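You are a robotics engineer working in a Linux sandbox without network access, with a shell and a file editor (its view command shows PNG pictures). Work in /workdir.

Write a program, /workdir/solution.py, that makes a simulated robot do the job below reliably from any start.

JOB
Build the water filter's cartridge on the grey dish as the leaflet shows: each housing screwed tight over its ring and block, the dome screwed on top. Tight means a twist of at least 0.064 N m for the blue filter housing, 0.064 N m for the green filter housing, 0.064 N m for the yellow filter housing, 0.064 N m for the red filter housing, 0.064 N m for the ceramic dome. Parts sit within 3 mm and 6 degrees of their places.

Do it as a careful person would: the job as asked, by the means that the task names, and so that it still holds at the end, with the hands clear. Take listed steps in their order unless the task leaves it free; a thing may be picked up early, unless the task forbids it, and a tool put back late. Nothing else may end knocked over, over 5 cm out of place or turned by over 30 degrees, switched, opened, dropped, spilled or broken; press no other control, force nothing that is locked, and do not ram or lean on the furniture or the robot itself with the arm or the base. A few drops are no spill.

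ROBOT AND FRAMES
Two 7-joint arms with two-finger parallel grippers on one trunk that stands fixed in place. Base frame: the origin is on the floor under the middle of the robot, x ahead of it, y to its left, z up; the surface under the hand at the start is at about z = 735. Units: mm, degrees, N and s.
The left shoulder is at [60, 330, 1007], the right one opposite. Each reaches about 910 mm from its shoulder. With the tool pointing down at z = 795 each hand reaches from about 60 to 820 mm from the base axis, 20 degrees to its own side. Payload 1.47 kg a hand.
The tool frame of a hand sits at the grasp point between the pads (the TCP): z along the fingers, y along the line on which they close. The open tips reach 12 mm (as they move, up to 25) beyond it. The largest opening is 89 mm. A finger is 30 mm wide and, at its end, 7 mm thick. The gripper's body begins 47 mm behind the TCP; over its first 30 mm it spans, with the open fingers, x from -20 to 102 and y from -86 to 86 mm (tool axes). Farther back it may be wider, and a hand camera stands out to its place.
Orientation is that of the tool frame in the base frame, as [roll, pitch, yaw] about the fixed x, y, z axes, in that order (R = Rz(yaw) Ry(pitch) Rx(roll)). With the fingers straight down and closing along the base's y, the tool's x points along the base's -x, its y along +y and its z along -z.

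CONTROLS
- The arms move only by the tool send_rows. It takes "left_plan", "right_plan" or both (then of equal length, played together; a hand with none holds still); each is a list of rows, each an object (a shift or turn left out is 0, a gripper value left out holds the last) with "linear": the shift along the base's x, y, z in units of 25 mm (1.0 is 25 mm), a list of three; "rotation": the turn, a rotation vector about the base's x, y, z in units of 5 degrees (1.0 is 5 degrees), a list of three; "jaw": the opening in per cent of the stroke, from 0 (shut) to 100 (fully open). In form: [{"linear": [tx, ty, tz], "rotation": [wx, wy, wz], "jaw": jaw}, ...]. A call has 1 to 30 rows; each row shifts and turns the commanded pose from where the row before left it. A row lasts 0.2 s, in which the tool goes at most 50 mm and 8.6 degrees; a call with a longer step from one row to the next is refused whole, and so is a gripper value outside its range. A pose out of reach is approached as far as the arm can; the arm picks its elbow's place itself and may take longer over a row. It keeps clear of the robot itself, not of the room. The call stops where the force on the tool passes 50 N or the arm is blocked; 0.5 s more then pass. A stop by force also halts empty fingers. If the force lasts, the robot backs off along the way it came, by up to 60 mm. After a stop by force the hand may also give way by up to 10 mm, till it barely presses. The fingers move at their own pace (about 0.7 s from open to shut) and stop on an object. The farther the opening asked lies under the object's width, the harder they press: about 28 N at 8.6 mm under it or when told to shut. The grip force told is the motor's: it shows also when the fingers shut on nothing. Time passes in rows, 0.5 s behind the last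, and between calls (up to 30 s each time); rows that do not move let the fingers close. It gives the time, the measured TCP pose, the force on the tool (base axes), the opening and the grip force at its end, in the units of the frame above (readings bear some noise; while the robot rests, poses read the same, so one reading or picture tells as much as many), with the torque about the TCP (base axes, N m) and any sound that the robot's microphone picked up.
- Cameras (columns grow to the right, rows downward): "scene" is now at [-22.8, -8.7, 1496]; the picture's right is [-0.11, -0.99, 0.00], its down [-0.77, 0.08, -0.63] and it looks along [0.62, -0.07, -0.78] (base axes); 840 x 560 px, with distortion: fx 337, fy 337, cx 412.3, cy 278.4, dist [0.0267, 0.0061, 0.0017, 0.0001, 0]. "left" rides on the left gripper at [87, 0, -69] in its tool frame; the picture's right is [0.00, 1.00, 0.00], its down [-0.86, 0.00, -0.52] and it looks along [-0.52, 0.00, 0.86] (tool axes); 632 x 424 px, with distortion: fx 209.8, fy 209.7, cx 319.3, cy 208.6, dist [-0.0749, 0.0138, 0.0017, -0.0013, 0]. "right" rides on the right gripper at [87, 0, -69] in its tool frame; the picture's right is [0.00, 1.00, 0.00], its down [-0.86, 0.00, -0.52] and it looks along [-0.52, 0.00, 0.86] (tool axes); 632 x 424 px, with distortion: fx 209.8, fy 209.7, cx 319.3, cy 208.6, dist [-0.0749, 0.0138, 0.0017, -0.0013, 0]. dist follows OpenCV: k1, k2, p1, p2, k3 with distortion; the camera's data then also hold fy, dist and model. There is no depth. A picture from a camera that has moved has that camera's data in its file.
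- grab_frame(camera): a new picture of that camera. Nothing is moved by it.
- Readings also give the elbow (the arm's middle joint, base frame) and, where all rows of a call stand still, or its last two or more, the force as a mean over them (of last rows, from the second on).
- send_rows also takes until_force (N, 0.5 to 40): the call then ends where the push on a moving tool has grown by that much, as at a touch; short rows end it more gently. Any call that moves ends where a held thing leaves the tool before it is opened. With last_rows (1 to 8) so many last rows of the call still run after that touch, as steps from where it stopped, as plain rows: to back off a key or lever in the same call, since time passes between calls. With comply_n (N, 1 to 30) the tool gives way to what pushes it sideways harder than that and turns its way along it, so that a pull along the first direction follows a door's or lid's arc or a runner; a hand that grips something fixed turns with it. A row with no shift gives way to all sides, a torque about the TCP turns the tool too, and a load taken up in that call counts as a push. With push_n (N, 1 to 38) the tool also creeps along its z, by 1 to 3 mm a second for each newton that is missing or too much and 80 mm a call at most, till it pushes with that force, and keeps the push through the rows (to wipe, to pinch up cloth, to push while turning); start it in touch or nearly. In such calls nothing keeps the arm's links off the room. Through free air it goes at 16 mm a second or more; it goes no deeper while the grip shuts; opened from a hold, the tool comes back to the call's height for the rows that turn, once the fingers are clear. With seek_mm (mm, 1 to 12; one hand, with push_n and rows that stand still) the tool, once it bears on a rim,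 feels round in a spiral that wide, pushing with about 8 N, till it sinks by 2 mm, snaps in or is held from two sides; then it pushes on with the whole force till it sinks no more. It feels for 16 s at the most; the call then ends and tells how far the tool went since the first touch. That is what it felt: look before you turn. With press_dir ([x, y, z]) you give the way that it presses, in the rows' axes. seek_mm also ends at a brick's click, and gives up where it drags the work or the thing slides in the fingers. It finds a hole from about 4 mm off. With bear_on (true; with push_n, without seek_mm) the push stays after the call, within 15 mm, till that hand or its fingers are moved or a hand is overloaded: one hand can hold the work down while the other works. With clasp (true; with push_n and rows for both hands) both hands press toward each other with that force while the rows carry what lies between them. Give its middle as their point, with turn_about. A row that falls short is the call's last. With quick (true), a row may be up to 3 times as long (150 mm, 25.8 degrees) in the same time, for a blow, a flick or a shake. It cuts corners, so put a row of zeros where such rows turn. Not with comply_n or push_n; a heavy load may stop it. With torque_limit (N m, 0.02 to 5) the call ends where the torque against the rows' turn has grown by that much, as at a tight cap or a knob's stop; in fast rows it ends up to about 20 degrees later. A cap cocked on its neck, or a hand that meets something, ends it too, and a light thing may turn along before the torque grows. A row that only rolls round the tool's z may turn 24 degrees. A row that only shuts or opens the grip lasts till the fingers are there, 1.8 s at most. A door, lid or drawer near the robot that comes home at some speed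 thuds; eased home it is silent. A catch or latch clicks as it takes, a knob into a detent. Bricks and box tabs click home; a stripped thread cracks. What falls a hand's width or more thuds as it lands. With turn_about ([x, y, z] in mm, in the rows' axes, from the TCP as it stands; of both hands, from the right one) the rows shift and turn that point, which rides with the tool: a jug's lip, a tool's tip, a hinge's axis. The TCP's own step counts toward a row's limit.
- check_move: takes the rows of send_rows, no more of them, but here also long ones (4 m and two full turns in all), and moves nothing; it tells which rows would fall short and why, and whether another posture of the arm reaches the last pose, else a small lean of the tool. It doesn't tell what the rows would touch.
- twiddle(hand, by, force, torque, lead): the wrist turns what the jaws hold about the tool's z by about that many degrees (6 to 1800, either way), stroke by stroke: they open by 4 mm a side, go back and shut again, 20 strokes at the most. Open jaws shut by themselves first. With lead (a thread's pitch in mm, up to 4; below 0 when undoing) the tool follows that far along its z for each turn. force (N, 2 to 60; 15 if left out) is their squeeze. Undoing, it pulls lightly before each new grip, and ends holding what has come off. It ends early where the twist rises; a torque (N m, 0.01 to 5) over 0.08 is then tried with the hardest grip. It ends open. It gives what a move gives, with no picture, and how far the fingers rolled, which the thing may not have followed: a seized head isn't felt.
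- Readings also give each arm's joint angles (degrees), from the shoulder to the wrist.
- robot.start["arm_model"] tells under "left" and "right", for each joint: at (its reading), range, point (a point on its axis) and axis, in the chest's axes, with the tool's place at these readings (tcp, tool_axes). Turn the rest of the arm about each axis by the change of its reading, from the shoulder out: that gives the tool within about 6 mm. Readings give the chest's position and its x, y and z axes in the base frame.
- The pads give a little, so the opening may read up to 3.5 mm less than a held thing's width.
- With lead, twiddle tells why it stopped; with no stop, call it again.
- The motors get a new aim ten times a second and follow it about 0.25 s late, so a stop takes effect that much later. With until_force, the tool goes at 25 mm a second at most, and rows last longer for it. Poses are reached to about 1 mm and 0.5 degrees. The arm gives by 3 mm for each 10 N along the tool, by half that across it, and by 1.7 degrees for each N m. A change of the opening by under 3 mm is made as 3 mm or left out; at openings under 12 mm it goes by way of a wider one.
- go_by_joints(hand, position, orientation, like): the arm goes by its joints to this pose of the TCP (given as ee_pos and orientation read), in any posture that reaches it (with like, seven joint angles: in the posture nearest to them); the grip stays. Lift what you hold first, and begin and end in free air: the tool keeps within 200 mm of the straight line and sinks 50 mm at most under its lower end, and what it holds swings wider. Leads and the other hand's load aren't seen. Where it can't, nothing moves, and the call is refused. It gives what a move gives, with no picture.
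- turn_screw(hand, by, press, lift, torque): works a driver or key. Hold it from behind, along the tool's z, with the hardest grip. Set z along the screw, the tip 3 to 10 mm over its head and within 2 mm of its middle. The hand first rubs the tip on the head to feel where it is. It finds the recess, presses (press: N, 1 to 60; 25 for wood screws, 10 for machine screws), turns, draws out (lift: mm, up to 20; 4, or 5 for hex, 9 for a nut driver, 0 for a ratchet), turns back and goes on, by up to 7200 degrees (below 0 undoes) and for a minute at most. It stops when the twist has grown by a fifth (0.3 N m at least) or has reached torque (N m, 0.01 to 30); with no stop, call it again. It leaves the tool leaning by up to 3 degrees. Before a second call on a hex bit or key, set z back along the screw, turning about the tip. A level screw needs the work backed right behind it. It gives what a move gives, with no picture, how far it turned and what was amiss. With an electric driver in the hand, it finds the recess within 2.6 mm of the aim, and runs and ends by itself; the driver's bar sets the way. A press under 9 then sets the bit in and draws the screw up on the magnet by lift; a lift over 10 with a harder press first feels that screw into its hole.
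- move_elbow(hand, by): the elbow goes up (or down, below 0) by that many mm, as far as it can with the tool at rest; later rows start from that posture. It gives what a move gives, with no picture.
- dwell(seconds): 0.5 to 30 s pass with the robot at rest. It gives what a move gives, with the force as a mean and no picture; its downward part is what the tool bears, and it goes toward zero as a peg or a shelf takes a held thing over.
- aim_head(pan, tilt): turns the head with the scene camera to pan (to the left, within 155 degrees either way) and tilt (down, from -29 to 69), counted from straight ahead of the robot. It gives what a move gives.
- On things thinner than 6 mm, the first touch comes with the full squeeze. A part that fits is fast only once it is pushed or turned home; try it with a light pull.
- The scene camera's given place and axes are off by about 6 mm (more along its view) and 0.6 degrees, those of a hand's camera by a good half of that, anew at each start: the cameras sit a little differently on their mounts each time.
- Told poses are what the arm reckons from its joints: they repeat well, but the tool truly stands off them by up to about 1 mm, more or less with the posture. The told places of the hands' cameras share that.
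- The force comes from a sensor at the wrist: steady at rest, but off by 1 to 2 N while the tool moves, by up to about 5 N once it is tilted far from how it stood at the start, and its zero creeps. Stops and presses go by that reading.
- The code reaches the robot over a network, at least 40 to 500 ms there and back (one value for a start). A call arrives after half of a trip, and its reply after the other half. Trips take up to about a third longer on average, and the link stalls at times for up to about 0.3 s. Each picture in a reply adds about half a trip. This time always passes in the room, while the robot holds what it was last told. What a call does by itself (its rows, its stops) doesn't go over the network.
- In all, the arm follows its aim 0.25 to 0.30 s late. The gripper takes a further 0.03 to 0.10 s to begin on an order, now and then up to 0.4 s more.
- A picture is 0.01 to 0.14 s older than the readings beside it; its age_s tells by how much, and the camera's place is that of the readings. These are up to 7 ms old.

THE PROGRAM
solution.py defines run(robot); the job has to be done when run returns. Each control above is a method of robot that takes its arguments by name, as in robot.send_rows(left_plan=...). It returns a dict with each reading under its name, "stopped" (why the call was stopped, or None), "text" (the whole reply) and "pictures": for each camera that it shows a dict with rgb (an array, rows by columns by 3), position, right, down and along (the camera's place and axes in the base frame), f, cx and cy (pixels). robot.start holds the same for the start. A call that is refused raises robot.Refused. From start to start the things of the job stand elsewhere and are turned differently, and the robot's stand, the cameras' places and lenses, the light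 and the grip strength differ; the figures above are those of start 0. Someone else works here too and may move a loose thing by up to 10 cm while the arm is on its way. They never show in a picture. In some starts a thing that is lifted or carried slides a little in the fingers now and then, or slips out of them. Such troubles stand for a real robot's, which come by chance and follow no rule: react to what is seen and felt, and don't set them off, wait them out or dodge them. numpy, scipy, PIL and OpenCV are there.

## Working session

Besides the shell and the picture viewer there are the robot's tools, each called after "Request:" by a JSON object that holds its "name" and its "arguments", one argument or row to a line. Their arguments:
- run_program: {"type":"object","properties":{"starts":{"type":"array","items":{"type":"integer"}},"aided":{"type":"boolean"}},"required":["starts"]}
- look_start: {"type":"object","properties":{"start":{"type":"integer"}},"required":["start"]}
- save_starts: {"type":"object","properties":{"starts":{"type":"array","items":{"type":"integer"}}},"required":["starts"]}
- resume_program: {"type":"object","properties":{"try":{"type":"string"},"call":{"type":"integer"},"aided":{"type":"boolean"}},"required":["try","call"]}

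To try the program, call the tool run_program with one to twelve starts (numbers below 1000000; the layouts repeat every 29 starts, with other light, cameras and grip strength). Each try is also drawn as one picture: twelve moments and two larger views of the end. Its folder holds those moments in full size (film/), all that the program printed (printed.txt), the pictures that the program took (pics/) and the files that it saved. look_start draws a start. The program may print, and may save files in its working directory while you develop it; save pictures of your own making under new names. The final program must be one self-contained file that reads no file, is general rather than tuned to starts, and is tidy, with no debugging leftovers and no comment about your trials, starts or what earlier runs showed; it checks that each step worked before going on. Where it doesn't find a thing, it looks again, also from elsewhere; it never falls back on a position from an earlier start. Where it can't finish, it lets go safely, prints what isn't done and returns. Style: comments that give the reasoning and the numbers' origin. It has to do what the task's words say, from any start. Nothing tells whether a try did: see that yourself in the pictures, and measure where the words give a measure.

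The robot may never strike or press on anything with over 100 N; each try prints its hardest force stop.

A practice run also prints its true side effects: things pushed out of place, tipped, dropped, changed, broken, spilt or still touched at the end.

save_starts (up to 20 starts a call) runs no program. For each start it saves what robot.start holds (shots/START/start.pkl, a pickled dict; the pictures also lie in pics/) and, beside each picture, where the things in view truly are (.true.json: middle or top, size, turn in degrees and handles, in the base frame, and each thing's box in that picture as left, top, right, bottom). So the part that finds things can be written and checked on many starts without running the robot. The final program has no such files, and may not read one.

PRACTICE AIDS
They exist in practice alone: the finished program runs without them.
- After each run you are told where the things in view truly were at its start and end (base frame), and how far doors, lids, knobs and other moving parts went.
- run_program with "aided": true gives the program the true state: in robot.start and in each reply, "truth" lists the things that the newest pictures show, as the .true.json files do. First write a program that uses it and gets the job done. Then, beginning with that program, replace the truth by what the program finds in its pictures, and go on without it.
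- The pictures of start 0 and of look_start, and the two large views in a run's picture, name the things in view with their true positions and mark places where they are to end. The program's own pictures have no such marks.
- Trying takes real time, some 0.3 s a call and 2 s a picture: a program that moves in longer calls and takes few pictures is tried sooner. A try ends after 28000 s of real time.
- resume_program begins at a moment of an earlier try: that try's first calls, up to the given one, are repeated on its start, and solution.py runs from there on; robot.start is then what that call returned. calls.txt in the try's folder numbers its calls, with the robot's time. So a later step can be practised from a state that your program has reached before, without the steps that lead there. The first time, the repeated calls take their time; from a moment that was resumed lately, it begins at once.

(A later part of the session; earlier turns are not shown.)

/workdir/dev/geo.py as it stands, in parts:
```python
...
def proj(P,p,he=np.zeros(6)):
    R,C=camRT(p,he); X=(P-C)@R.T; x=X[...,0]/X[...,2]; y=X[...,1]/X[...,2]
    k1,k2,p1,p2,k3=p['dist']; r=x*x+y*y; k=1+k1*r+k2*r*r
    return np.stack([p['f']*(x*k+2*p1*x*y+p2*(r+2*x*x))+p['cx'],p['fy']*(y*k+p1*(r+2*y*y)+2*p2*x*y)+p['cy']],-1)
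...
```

```bash
cd /workdir && ls && ls dev && cat dev/base.py && cat solution.py | tail -90 && ls runs/015_start0
```

```text
dev
pics
runs
shots
solution.py
start0
tab.py
base.py
col.py
geo.py
mont.py
t1.py
import numpy as np, cv2, pickle
from scipy.spatial.transform import Rotation as Rot
DOWN = Rot.from_euler('xyz',[180,0,180],degrees=True)
def down(yaw=0,pitch=0):
    return Rot.from_euler('z',yaw,degrees=True)*Rot.from_euler('y',-pitch,degrees=True)*DOWN
class B:
    def __init__(s,robot):
        s.r=robot; s.last=robot.start; s.n=0; s.truth={}
        s.take(robot.start)
    def take(s,rep):
        if 'left_ee_pos' in rep: s.last=rep
        tr=rep.get('truth')
        if tr:
            for t in (tr['things'] if isinstance(tr,dict) else tr): s.truth[t['name']]=t
        return rep
    def pos(s,h): return np.array(s.last[h+'_ee_pos'],float)
    def rot(s,h): return Rot.from_euler('xyz',s.last[h+'_orientation'],degrees=True)
    def show(s,h,tag=''):
        l=s.last
        print(tag,'t',l['time_s'],l[h+'_ee_pos'],l[h+'_orientation'],'F',l[h+'_ft_force'],'T',l[h+'_torque'],'w',l[h+'_gripper_width'],'g',l[h+'_grip_force'],(l['stopped'] or '')[:110],{k:v for k,v in l.items() if k not in s.r.start and 'allow' not in k and 'mean' not in k and 'stopped' not in k and k!='truth'} or '')
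    def move(s,h,p=None,R=None,jaw=None,step=40,hold=0,**kw):
        p0,R0=s.pos(h),s.rot(h)
        d=(np.array(p,float)-p0) if p is not None else np.zeros(3)
        w=np.degrees((R*R0.inv()).as_rotvec()) if R is not None else np.zeros(3)
        n=int(max(1,np.ceil(np.linalg.norm(d)/step),np.ceil(np.linalg.norm(w)/8)))
        row={'linear':list(d/n/25),'rotation':list(w/n/5)}
        if jaw is not None: row['jaw']=float(np.clip(jaw/89*100,0,100))
        rows=[row]*n+[{}]*hold
        while rows:
            rep=s.take(s.r.send_rows(**{h+'_plan':rows[:30]},**kw)); rows=rows[30:]
            if rep['stopped']: break
        return rep
    def pic(s,c,tag=None):
        rep=s.take(s.r.grab_frame(camera=c)); p=rep['pictures'][c]
        if tag:
            pickle.dump((p,dict(s.truth),{k:v for k,v in s.last.items() if k!='pictures'}),open(tag+'.pkl','wb'))
        return p
def tip(w): return 12+np.sqrt(55**2-(w/2-9)**2)-42.04
class Kin:
    def __init__(s,st,h):
        m=st['arm_model'][h]; s.o=np.array(st['chest position'])
        s.at=np.array(m['at']); s.rng=np.array(m['range']); s.pt=np.array(m['point'])+s.o; s.ax=np.array(m['axis']); s.tcp=np.array(m['tcp'])+s.o; s.R=np.array(m['tool_axes']).T
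        s.sg=-np.sign(s.ax[0,2])
    def fk(s,q):
        R=np.eye(3); t=np.zeros(3); P=[];A=[]
        for p,a,d in zip(s.pt,s.ax,np.radians(q-s.at)):
            P.append(R@p+t); A.append(R@a)
            r=cv2.Rodrigues(a*d)[0]; t=t+R@(p-r@p); R=R@r
        return R@s.tcp+t,R@s.R,np.array(P),np.array(A)
    def ik(s,p,R,q):
        q=np.array(q,float)
        for i in range(60):
            t,r,P,A=s.fk(q)
            e=np.r_[(p-t)/300,Rot.from_matrix(R@r.T).as_rotvec()]
            if np.abs(e).max()<1e-4: return q
            J=np.c_[np.cross(A,t-P)/300,A].T; J[:,2]=0
            d=J.T@np.linalg.solve(J@J.T+1e-4*np.eye(6),e); q+=np.degrees(d*min(1,.4/np.abs(d).max()))
def seed(k,h,p,yaw):
    az=np.degrees(np.arctan2(p[1]-k.pt[0,1],p[0]-k.pt[0,0])); sg=1 if h=='left' else -1
    return np.array([-sg*az,25,0,95,0,60,sg*((yaw-az)%360-180)])
def joints(b,h,p,yaw,pitch=0):
    k=Kin(b.r.start,h); R=down(yaw,pitch); q=k.ik(np.array(p,float),R.as_matrix(),seed(k,h,p,yaw))
    rep=b.take(b.r.go_by_joints(hand=h,position=[float(v) for v in p],orientation=[float(v) for v in R.as_euler('xyz',degrees=True)],like=[float(v) for v in q]))
    print('joints',q.round(),rep[h+'_joint angles']); return rep
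class A:
    def __init__(s,b,h): s.b=b; s.h=h; s.sync()
    def sync(s): s.p=s.b.pos(s.h); s.R=s.b.rot(s.h)
    def joints(s,p,yaw,pitch=0):
        joints(s.b,s.h,p,yaw,pitch); s.p=np.array(p,float); s.R=down(yaw,pitch)
    def rows(s,r,tag=None,**kw):
        rep=s.b.take(s.b.r.send_rows(**{s.h+'_plan':r},**kw))
        if tag: s.b.show(s.h,tag)
        return rep
    def move(s,p=None,R=None,step=30,w=None,tag=None,rstep=8,**kw):
        p=s.p if p is None else np.array(p,float); R=s.R if R is None else R
        d=p-s.p; v=np.degrees((R*s.R.inv()).as_rotvec()); n=int(max(1,np.ceil(np.linalg.norm(d)/step),np.ceil(np.linalg.norm(v)/rstep)))
        row={'linear':list(d/n/25),'rotation':list(v/n/5)}
        if w is not None: row['jaw']=min(100,w/.89)
        rep=s.rows([row]*n,tag,**kw)
        if rep['stopped']:
            u=d/max(np.linalg.norm(d),1e-9); p=s.p+u*((s.b.pos(s.h)-s.p)@u)
        s.p=p; s.R=R; return rep
    def z(s,z,**kw): return s.move([s.p[0],s.p[1],z],**kw)
    def jaw(s,w,tag=None): return s.rows([{'jaw':min(100,w/.89)}],tag)
def tr(b,*ns):
    for n in ns:
        t=b.truth[n]; print('   TRUE',n,t['centre'],t['size'],'yaw',t['yaw'],'tilt',t['tilt'],t['foot_top_z'])
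    def move(s,h,p=None,R=None,jaw=None,step=40,hold=0,**kw):
        p0,R0=s.pos(h),s.rot(h)
        d=(np.array(p,float)-p0) if p is not None else np.zeros(3)
        w=np.degrees((R*R0.inv()).as_rotvec()) if R is not None else np.zeros(3)
        n=int(max(1,np.ceil(np.linalg.norm(d)/step),np.ceil(np.linalg.norm(w)/8)))
        row={'linear':list(d/n/25),'rotation':list(w/n/5)}
        if jaw is not None: row['jaw']=float(np.clip(jaw/89*100,0,100))
        rows=[row]*n+[{}]*hold
        while rows:
            rep=s.take(s.r.send_rows(**{h+'_plan':rows[:30]},**kw)); rows=rows[30:]
            if rep['stopped']: break
        return rep
    def pic(s,c,tag=None):
        rep=s.take(s.r.grab_frame(camera=c)); p=rep['pictures'][c]
        if tag:
            pickle.dump((p,dict(s.truth),{k:v for k,v in s.last.items() if k!='pictures'}),open(tag+'.pkl','wb'))
        return p
def tip(w): return 12+np.sqrt(55**2-(w/2-9)**2)-42.04
class Kin:
    def __init__(s,st,h):
        m=st['arm_model'][h]; s.o=np.array(st['chest position'])
        s.at=np.array(m['at']); s.rng=np.array(m['range']); s.pt=np.array(m['point'])+s.o; s.ax=np.array(m['axis']); s.tcp=np.array(m['tcp'])+s.o; s.R=np.array(m['tool_axes']).T
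        s.sg=-np.sign(s.ax[0,2])
    def fk(s,q):
        R=np.eye(3); t=np.zeros(3); P=[];A=[]
        for p,a,d in zip(s.pt,s.ax,np.radians(q-s.at)):
            P.append(R@p+t); A.append(R@a)
            r=cv2.Rodrigues(a*d)[0]; t=t+R@(p-r@p); R=R@r
        return R@s.tcp+t,R@s.R,np.array(P),np.array(A)
    def ik(s,p,R,q):
        q=np.array(q,float)
        for i in range(60):
            t,r,P,A=s.fk(q)
            e=np.r_[(p-t)/300,Rot.from_matrix(R@r.T).as_rotvec()]
            if np.abs(e).max()<1e-4: return q
            J=np.c_[np.cross(A,t-P)/300,A].T; J[:,2]=0
            d=J.T@np.linalg.solve(J@J.T+1e-4*np.eye(6),e); q+=np.degrees(d*min(1,.4/np.abs(d).max()))
def seed(k,h,p,yaw):
    az=np.degrees(np.arctan2(p[1]-k.pt[0,1],p[0]-k.pt[0,0])); sg=1 if h=='left' else -1
    return np.array([-sg*az,25,0,95,0,60,sg*((yaw-az)%360-180)])
def joints(b,h,p,yaw,pitch=0):
    k=Kin(b.r.start,h); R=down(yaw,pitch); q=k.ik(np.array(p,float),R.as_matrix(),seed(k,h,p,yaw))
    rep=b.take(b.r.go_by_joints(hand=h,position=[float(v) for v in p],orientation=[float(v) for v in R.as_euler('xyz',degrees=True)],like=[float(v) for v in q]))
    print('joints',q.round(),rep[h+'_joint angles']); return rep
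class A:
    def __init__(s,b,h): s.b=b; s.h=h; s.sync()
    def sync(s): s.p=s.b.pos(s.h); s.R=s.b.rot(s.h)
    def joints(s,p,yaw,pitch=0):
        joints(s.b,s.h,p,yaw,pitch); s.p=np.array(p,float); s.R=down(yaw,pitch)
    def rows(s,r,tag=None,**kw):
        rep=s.b.take(s.b.r.send_rows(**{s.h+'_plan':r},**kw))
        if tag: s.b.show(s.h,tag)
        return rep
    def move(s,p=None,R=None,step=30,w=None,tag=None,rstep=8,**kw):
        p=s.p if p is None else np.array(p,float); R=s.R if R is None else R
        d=p-s.p; v=np.degrees((R*s.R.inv()).as_rotvec()); n=int(max(1,np.ceil(np.linalg.norm(d)/step),np.ceil(np.linalg.norm(v)/rstep)))
        row={'linear':list(d/n/25),'rotation':list(v/n/5)}
        if w is not None: row['jaw']=min(100,w/.89)
        rep=s.rows([row]*n,tag,**kw)
        if rep['stopped']:
            u=d/max(np.linalg.norm(d),1e-9); p=s.p+u*((s.b.pos(s.h)-s.p)@u)
        s.p=p; s.R=R; return rep
    def z(s,z,**kw): return s.move([s.p[0],s.p[1],z],**kw)
    def jaw(s,w,tag=None): return s.rows([{'jaw':min(100,w/.89)}],tag)
def tr(b,*ns):
    for n in ns:
        t=b.truth[n]; print('   TRUE',n,t['centre'],t['size'],'yaw',t['yaw'],'tilt',t['tilt'],t['foot_top_z'])
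def run(robot):
    b=B(robot); arms={h:A(b,h) for h in ('left','right')}
    rng=np.random.default_rng(int(robot.start['pictures']['scene']['f']*10))
    def park(h):
        sg=1 if h=='left' else -1; arms[h].joints([330,520*sg,1000],180+35*sg)
    def az(h,c): return np.degrees(np.arctan2(c[1]-(330 if h=='left' else -330),c[0]-60))
    def rad(h,c): return np.hypot(c[1]-(330 if h=='left' else -330),c[0]-60)
    park('left'); park('right'); b.pic('scene','scene')
    for h,sg in (('left',1),('right',-1)):
        a=arms[h]; a.jaw(0)
        for y in (350,90):
            a.joints([590,y*sg,985],180,-28); b.pic(h,f'survey_{h}{y}')
        a.jaw(89); c=np.array(b.truth['filter dish']['centre']); far=rad(h,c)>690
        for i,(dy,lean,z) in enumerate(((-70,0,800),(0,30,800),(70,0,800),(0,0,860))):
            if far: dy*=.6; lean=max(lean,25)
            a.joints([c[0],c[1],z],az(h,c)+180+dy,-lean); b.pic(h,f'cal_{h}{i}')
        for n,t in list(b.truth.items()):
            c=t['centre']
            if not any(k in n for k in ('block','dome','ring','housing')) or c[1]*sg<0 or c[0]>750: continue
            if any(k in n for k in ('ring','housing','resin')) and rng.random()<.6: continue
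            lean=35 if 'ring' in n else 25 if rad(h,c)>660 else 0
            a.joints([c[0],c[1],830 if 'ring' in n else 810],az(h,c)+180+rng.uniform(-1,1)*(20 if lean else 90),-lean); b.pic(h,'look_'+n.replace(' ','_'))
        park(h)
cal_left0.pkl
cal_left1.pkl
cal_left2.pkl
cal_left3.pkl
cal_right0.pkl
cal_right1.pkl
cal_right2.pkl
cal_right3.pkl
calls.txt
film
film.png
look_carbon_block.pkl
look_ceramic_dome.pkl
look_green_sealing_ring.pkl
look_mineral_stone_block.pkl
pics
printed.txt
scene.pkl
solution.py
survey_left350.pkl
survey_left90.pkl
survey_right350.pkl
survey_right90.pkl
```

```bash
cd /workdir && cat dev/geo.py && cat dev/mont.py && cat dev/col.py && cat tab.py
```

```text
import pickle,glob,sys,numpy as np,cv2
from scipy.spatial.transform import Rotation as Rot
from scipy.optimize import least_squares
from scipy.ndimage import map_coordinates
def camRT(p,he):
    R=np.array([p['right'],p['down'],p['along']]); 
    return Rot.from_rotvec(np.radians(he[3:])).as_matrix()@R, p['position']+R.T@he[:3]
def proj(P,p,he=np.zeros(6)):
    R,C=camRT(p,he); X=(P-C)@R.T; x=X[...,0]/X[...,2]; y=X[...,1]/X[...,2]
    k1,k2,p1,p2,k3=p['dist']; r=x*x+y*y; k=1+k1*r+k2*r*r
    return np.stack([p['f']*(x*k+2*p1*x*y+p2*(r+2*x*x))+p['cx'],p['fy']*(y*k+p1*(r+2*y*y)+2*p2*x*y)+p['cy']],-1)
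def circ(c,r,z,a): return np.stack([c[0]+r*np.cos(a),c[1]+r*np.sin(a),735+z+0*a],-1)
def visible(P,C,c,tubes):
    d=C-P; d/=np.linalg.norm(d,axis=1)[:,None]
    Q=P[:,None]+d[:,None]*np.arange(1,150,.5)[None,:,None]
    r=np.hypot(Q[...,0]-c[0],Q[...,1]-c[1]); z=Q[...,2]-735
    hid=np.zeros(len(P),bool)
    for a,b,z0,z1 in tubes: hid|=((r>a+.2)&(r<b-.2)&(z>z0)&(z<z1-.2)).any(1)
    return ~hid
def edges(p,uv,n,L):
    im=cv2.GaussianBlur(p['rgb'].astype(np.float32),(0,0),0.7)
    s=np.arange(-L-1,L+1.01,.25); t=np.stack([-n[:,1],n[:,0]],1)
    pr=0
    for k in (-2,-1,0,1,2):
        q=uv[:,None]+n[:,None]*s[None,:,None]+k*t[:,None]
        pr=pr+np.stack([map_coordinates(im[...,c],[q[...,1],q[...,0]],order=3,prefilter=False,mode='nearest') for c in range(3)],-1)/5
    g=np.linalg.norm(pr[:,4:]-pr[:,:-4],axis=2); s=s[2:-2]
    i=g.argmax(1); ok=(i>0)&(i<len(s)-1); i=np.clip(i,1,len(s)-2); k=np.arange(len(i))
    a,b,c=g[k,i-1],g[k,i],g[k,i+1]
    o=s[i]+.25*.5*(a-c)/np.minimum(a-2*b+c,-1e-6)
    ok&=(b>3)&(uv[:,0]>4)&(uv[:,0]<628)&(uv[:,1]>4)&(uv[:,1]<340)&(pr.max(2).min(1)>12)
    ok&=~((uv[:,1]>238)&(np.abs(uv[:,0]-317)>68))
    return uv+n*o[:,None],ok
def hous(R,rn):
    return dict(c=[[rn-.4,38],[rn-3,38],[rn,26],[R,26],[R,21.5],[R,7],[R,0],[rn-3,27]],t=[(rn-3,rn,26,38),(-1,R,0,26)])
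M={'filter_dish':dict(c=[[26,28],[23.5,28],[26.5,16],[23.5,17],[72,0],[72,20],[68,20],[68,16]],t=[(23.5,26.5,16,28),(-1,72,0,16),(68,72,16,20)]),
'red_filter_housing':hous(22.5,16.5),'green_filter_housing':hous(27.5,21.5),'blue_filter_housing':hous(30,24),
'ceramic_dome':dict(c=[[21,0],[21,12]],t=[(-1,21,0,12),(-1,20,12,28)])}
if __name__=='__main__':
    D='runs/005_start21/'
    V=[]
    for n in M:
        for f in sorted(glob.glob(D+f'spin_left_{n}_*.pkl'))+glob.glob(D+f'side_{n}.pkl'):
            p,T,l=pickle.load(open(f,'rb')); V.append((n,p,f)); M[n]['xy']=T[n.replace('_',' ')]['centre'][:2]
    x0=[0.]*6; idx={}
    for n,m in M.items(): idx[n]=len(x0); x0+=list(m['xy'])+list(np.ravel(m['c']))
    x0=np.array(x0); x=x0.copy()
    A=np.linspace(0,2*np.pi,90,endpoint=False)
    for it,L in enumerate((8,6,4,3,3,2,2,2)):
        obs=[]
        for n,p,f in V:
            i=idx[n]
            for k in range(len(M[n]['c'])):
                r,z=x[i+2+2*k:i+4+2*k]; P=circ(x[i:i+2],r,z,A)
                v=visible(circ(x[i:i+2],*M[n]['c'][k],A),camRT(p,x[:6])[1],x[i:i+2],M[n]['t'])
                if v.sum()<2: continue
                uv=proj(P,p,x[:6]); t=proj(circ(x[i:i+2],r,z,A+.001),p,x[:6])-uv; t/=np.linalg.norm(t,axis=1)[:,None]; nn=np.stack([t[:,1],-t[:,0]],1)
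                e,ok=edges(p,uv[v],nn[v],L); obs.append((n,p,k,A[v][ok],e[ok],nn[v][ok]))
        sig=np.full(len(x),.03 if it<3 else 2.); sig[:3]=3; sig[3:6]=.4
        for n in M: sig[idx[n]:idx[n]+2]=.7
        def res(x):
            o=[]
            for n,p,k,a,e,nn in obs:
                i=idx[n]; r=((proj(circ(x[i:i+2],*x[i+2+2*k:i+4+2*k],a),p,x[:6])-e)*nn).sum(1)
                c=L/4; o.append(np.sign(r)*np.sqrt(np.log1p((r/c)**2)))
            return np.concatenate(o+[(x-x0)/sig])
        x=least_squares(res,x,max_nfev=12).x
        print(L,x[:6].round(2),np.median(np.abs(res(x)))*L/4)
    for n in M: i=idx[n]; print(n,(x[i:i+2]-x0[i:i+2]).round(2),x[i+2:i+2+2*len(M[n]['c'])].reshape(-1,2).round(1).tolist())
    T=[]
    for n,p,f in V:
        if 'side' in f or '785_60' in f or ('red' in f and '_60' in f):
            S=3; im=cv2.resize(p['rgb'],None,fx=S,fy=S,interpolation=cv2.INTER_CUBIC); i=idx[n]
            for k in range(len(M[n]['c'])):
                v=visible(circ(x[i:i+2],*M[n]['c'][k],A),camRT(p,x[:6])[1],x[i:i+2],M[n]['t'])
                for u in proj(circ(x[i:i+2],*x[i+2+2*k:i+4+2*k],A[v]),p,x[:6]): cv2.circle(im,tuple(np.round((u+.5)*S-.5).astype(int)),1,(255,255,0),-1)
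            c=((proj(np.r_[x[i:i+2],752],p))*S).astype(int)
            T.append(im[c[1]-300:c[1]+300,c[0]-300:c[0]+300][::-1,::-1])
    cv2.imwrite('pics/m1.png',np.vstack([np.hstack(T[:3]),np.hstack(T[3:6])])[...,::-1])
import pickle,sys,numpy as np,glob,os
from PIL import Image,ImageDraw
d=sorted(glob.glob('/workdir/runs/*'))[-1] if sys.argv[1]=='.' else glob.glob(f'/workdir/runs/{sys.argv[1]}*')[0]
N=sys.argv[2:]; C=4; w,h=440,400
W=Image.new('RGB',(w*min(C,len(N)),h*((len(N)+C-1)//C)))
for i,n in enumerate(N):
    if os.path.exists(f'{d}/{n}.pkl'): a=pickle.load(open(f'{d}/{n}.pkl','rb'))[0]['rgb']
    else: a=np.array(Image.open(glob.glob(f'{d}/pics/{n}*.png')[0]).convert('RGB'))
    m=Image.fromarray(a[::-1,::-1]).crop((203,130,423,330)).resize((w,h),Image.BICUBIC); ImageDraw.Draw(m).text((4,h-14),n,fill=(255,255,255))
    W.paste(m,((i%C)*w,(i//C)*h))
W.save('/workdir/pics/m1.png')
import pickle,glob,json,numpy as np,cv2,sys
sys.path.insert(0,'dev')
from geo import proj,circ
from PIL import Image
S=sorted(int(d.split('/')[1]) for d in glob.glob('shots/*'))
out={}
A=np.linspace(0,6.28,24,endpoint=False)
for s in S:
    st=pickle.load(open(f'shots/{s}/start.pkl','rb'))
    for c,p in st['pictures'].items():
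        im=np.log(cv2.GaussianBlur(p['rgb'].astype(np.float32),(0,0),.7)+6)
        def at(P):
            u=proj(P,p).round().astype(int); ok=(u[:,0]>=0)&(u[:,1]>=0)&(u[:,0]<im.shape[1])&(u[:,1]<(im.shape[0] if c=='scene' else 240))
            v=im[u[ok,1],u[ok,0]]; return np.c_[v[:,0]-v[:,1],v[:,2]-v[:,1],v[:,1]]
        g=np.mgrid[350:700:10,-400:400:10].reshape(2,-1).T
        w=np.median(at(np.c_[g,735+0*g[:,0]]),0); out.setdefault(('wood',c=='scene'),[]).append(w)
        for t in json.load(open(f'shots/{s}/pics/000_{c}.true.json'))['things']:
            n=t['name']; r=t['size'][0]/2; z=t['foot_top_z'][1]-735
            if n=='leaflet': P=np.array([[t['centre'][0]-93,t['centre'][1]+y,742] for y in range(-200,200,10)])
            elif 'drainer' in n: P=np.array([[t['centre'][0]-30,t['centre'][1]+y,742] for y in range(-160,160,10)])
            else: P=circ(t['centre'],*((r-1.7,z-1) if 'ring' in n else (45,16) if 'dish' in n else (r-7,34) if 'hous' in n else (r/2,z-2)),A)
            v=at(P)
            if len(v)>20: out.setdefault((n,c=='scene'),[]).append(np.median(v,0)-w)
np.set_printoptions(precision=2,suppress=True,floatmode='fixed',sign=' ')
for k in sorted(out):
    v=np.percentile(out[k],[5,25,50,75,95],axis=0).T
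    print(f'{k[0][:16]:16s}','S' if k[1] else 'H',f'{len(out[k]):3d}',*v)
W=Image.new('RGB',(7*270,7*180))
for i,s in enumerate(S): W.paste(Image.open(f'shots/{s}/pics/000_scene.png').resize((270,180)),((i%7)*270,(i//7)*180))
W.save('pics/m1.png')
import json,pickle,glob
import numpy as np
short={'filter dish':'dish','blue sealing ring':'rB','green sealing ring':'rG','yellow sealing ring':'rY','red sealing ring':'rR','mineral stone block':'min','coral sand block':'cor','carbon block':'car','resin block':'res','blue filter housing':'hB','green filter housing':'hG','yellow filter housing':'hY','red filter housing':'hR','ceramic dome':'dome'}
sizes={}
for s in range(29):
    T={}
    for f in glob.glob(f'shots/{s}/pics/*.true.json'):
        for t in json.load(open(f))['things']: T[t['name']]=t
    st=pickle.load(open(f'shots/{s}/start.pkl','rb'))
    print(s,'z',T['filter dish']['foot_top_z'][0],'cam',st['pictures']['scene']['position'].round(),' '.join(f"{short[n]}:{T[n]['centre'][0]:.0f},{T[n]['centre'][1]:.0f}" if n in T else short[n]+':--' for n in short), [n for n in T if n not in short])
    for n,t in T.items(): sizes.setdefault(n,set()).add((tuple(t['size']),t['tilt'],round(t['foot_top_z'][0]-T['filter dish']['foot_top_z'][0])))
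for n in sizes: print(n,sizes[n])
```

```bash
cd /workdir && cat > dev/m2.py <<'E'
import pickle,sys,numpy as np,glob,os
from PIL import Image,ImageDraw
d=glob.glob(f'/workdir/runs/{sys.argv[1]}')[0]
N=sys.argv[2:]; C=3; w,h=632,424
W=Image.new('RGB',(w*min(C,len(N)),h*((len(N)+C-1)//C)))
for i,n in enumerate(N):
    a=pickle.load(open(f'{d}/{n}.pkl','rb'))[0]['rgb']
    m=Image.fromarray(a).resize((w,h),Image.BICUBIC); ImageDraw.Draw(m).text((4,h-14),n,fill=(255,255,255))
    W.paste(m,((i%C)*w,(i//C)*h))
W.save('/workdir/pics/m1.png')
E
python3 dev/m2.py 015_start4 scene survey_left350 survey_left90 survey_right90 survey_right350 cal_left0 cal_left1 cal_right2 cal_right3
```

```text
(no output)
```

View /workdir/pics/m1.png

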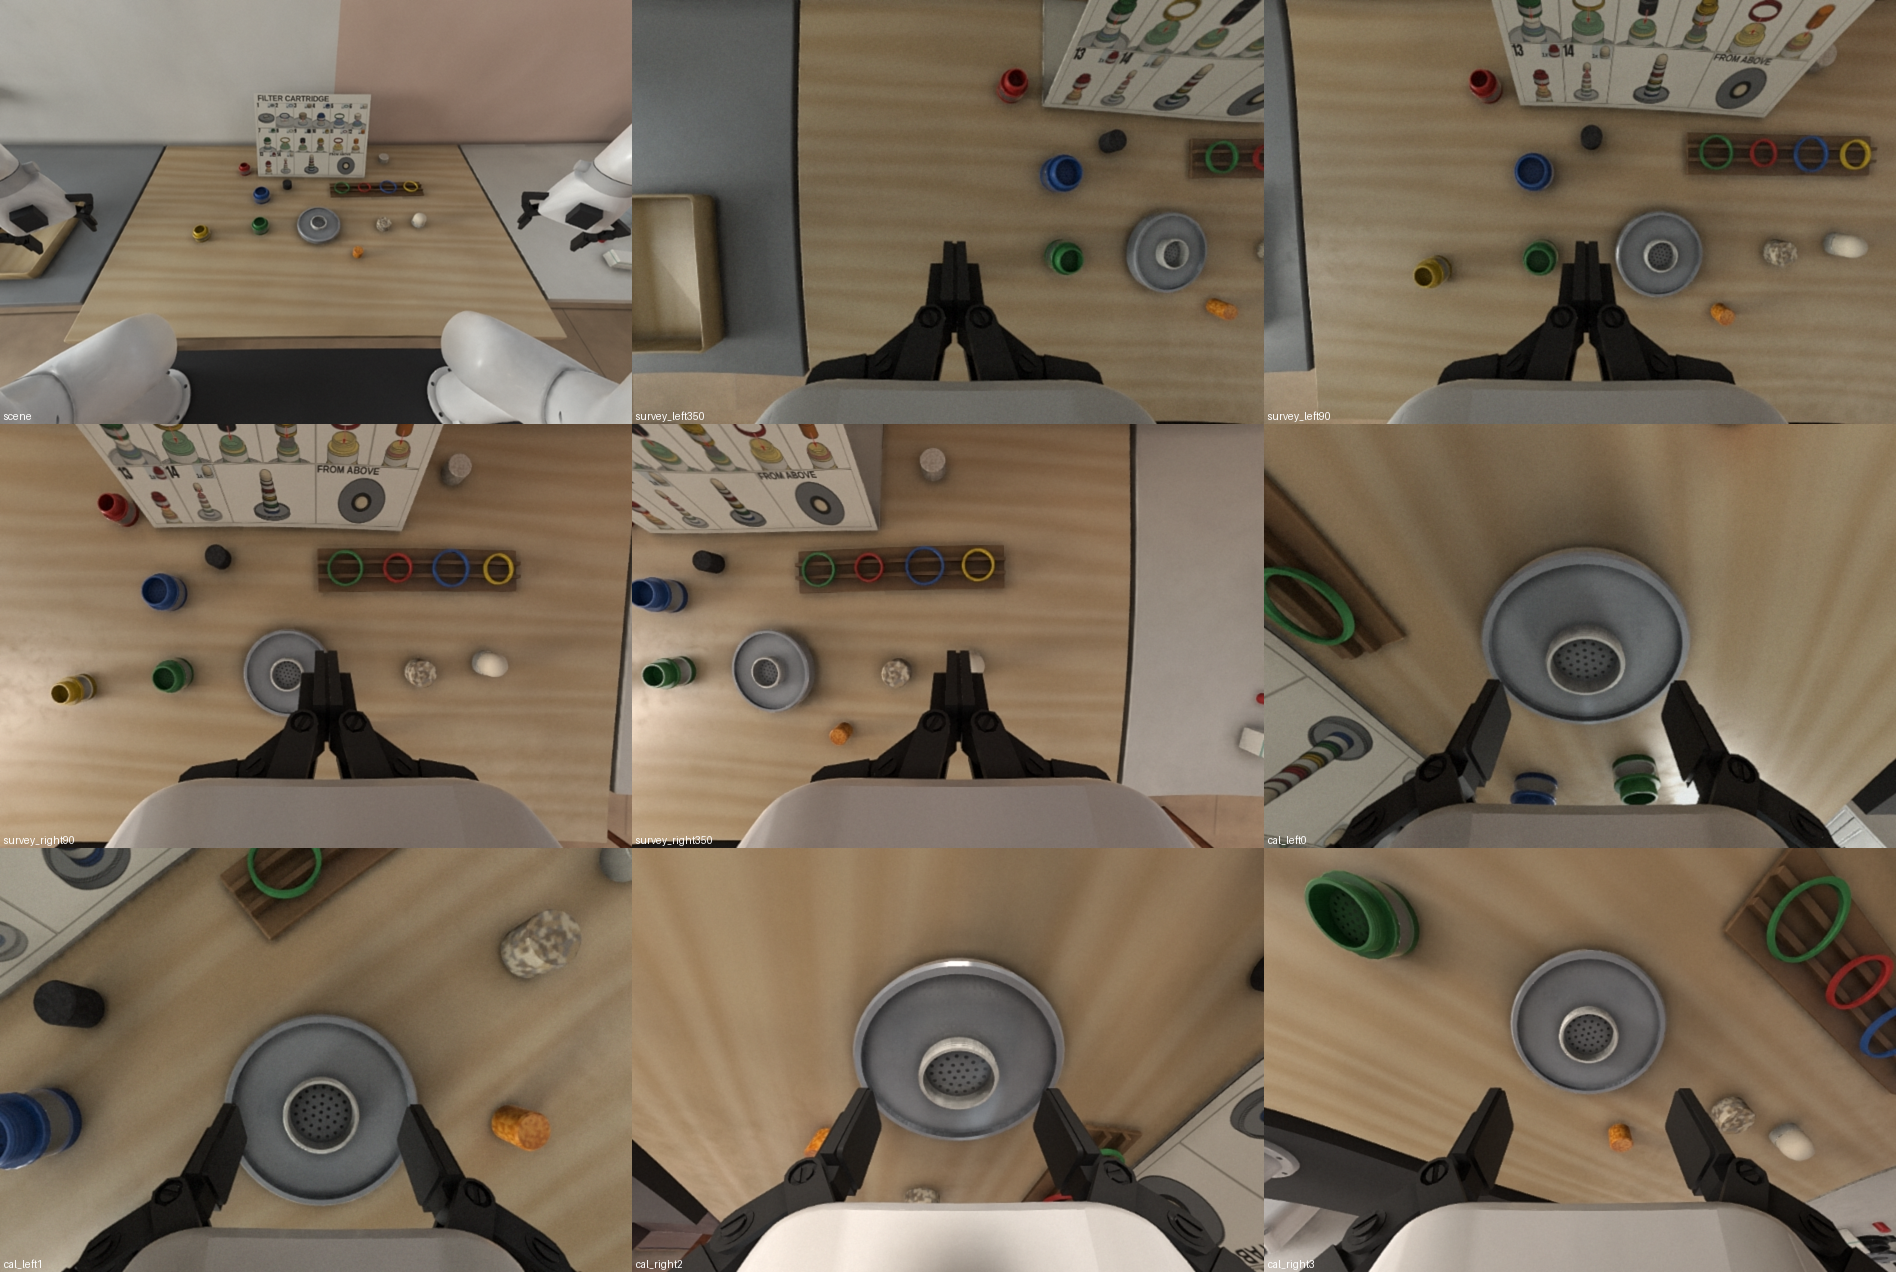

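```bash
cd /workdir && cat > dev/crops.py <<'E'
import pickle,glob,sys,numpy as np,cv2
sys.path.insert(0,'dev')
from geo import proj
rows=[]
for d in sorted(glob.glob('runs/015_*')):
    V=[pickle.load(open(f,'rb')) for f in sorted(glob.glob(d+'/survey*.pkl'))]
    row=[]
    for n in ('mineral stone block','coral sand block','ceramic dome','carbon block'):
        c=[]
        for p,T,l in V:
            P=np.array(T[n]['centre'],float); u=proj(P,p); dist=np.linalg.norm(P-p['position'])
            if abs(u[0]-320)<60 and u[1]>220: dist+=1000
            c.append((dist,u,p))
        c.sort(key=lambda a:a[0])
        for _,u,p in c[:2 if n[1]!='a' else 1]:
            row.append(cv2.resize(cv2.getRectSubPix(p['rgb'],(56,56),(float(u[0]),float(u[1]))),(140,140),interpolation=cv2.INTER_CUBIC))
        try:
            p,T,l=pickle.load(open(d+'/look_'+n.replace(' ','_')+'.pkl','rb')); u=proj(np.array(T[n]['centre'],float),p)
            row.append(cv2.resize(cv2.getRectSubPix(p['rgb'],(90,90),(float(u[0]),float(u[1]))),(140,140),interpolation=cv2.INTER_CUBIC))
        except FileNotFoundError: row.append(np.zeros((140,140,3),np.uint8))
    rows.append(np.hstack(row))
cv2.imwrite('pics/m1.png',np.vstack(rows)[...,::-1])
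import json
for n in ('leaflet','wooden drainer'):
    print(n,[(t['centre'][:2],t['yaw']) for s in range(29) for t in json.load(open(f'shots/{s}/pics/000_scene.true.json'))['things'] if t['name']==n][:12])
st=pickle.load(open('shots/0/start.pkl','rb')); print(st['arm_model']['left'])
E
python3 dev/crops.py
```

```text
leaflet [([895.0, 92.0], -90.0), ([877.0, 25.0], -90.0), ([889.0, 22.0], -91.0)]
wooden drainer [([741.0, -171.0], -91.0), ([729.0, -210.0], -90.0), ([717.0, -257.0], -89.0), ([700.0, -146.0], -88.0), ([731.0, -115.0], -92.0), ([729.0, -260.0], -90.0), ([718.0, -239.0], -89.0), ([725.0, -135.0], -90.0), ([734.0, -264.0], -92.0), ([729.0, -260.0], -90.0), ([699.0, -100.0], -89.0), ([733.0, -122.0], -92.0)]
{'at': [39.81, -14.15, -13.76, 115.97, -3.47, 77.8, -152.8], 'range': [[-175.0, 175.0], [-116.0, 118.0], [-175.0, 175.0], [-3.0, 181.0], [-175.0, 175.0], [-95.0, 178.0], [-175.0, 175.0]], 'point': [[60.0, 330.0, 0.0], [60.0, 330.0, 0.0], [5.0, 375.9, 284.1], [50.9, 353.8, 296.6], [365.4, 197.6, 299.9], [365.4, 197.6, 299.9], [433.1, 162.9, 202.9]], 'axis': [[0.0, 0.0, -1.0], [0.6402, 0.7682, 0.0], [0.1878, -0.1565, -0.9697], [0.4447, 0.8938, -0.0581], [-0.8696, 0.4464, 0.2111], [0.4569, 0.8895, 0.001], [-0.0007, -0.0008, 1.0]], 'slides': [False, False, False, False, False, False, False], 'tcp': [433.2, 163.0, 53.1], 'tool_axes': [[-1.0, -0.0003, -0.0007], [-0.0003, 1.0, 0.0008], [0.0007, 0.0008, -1.0]]}
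```

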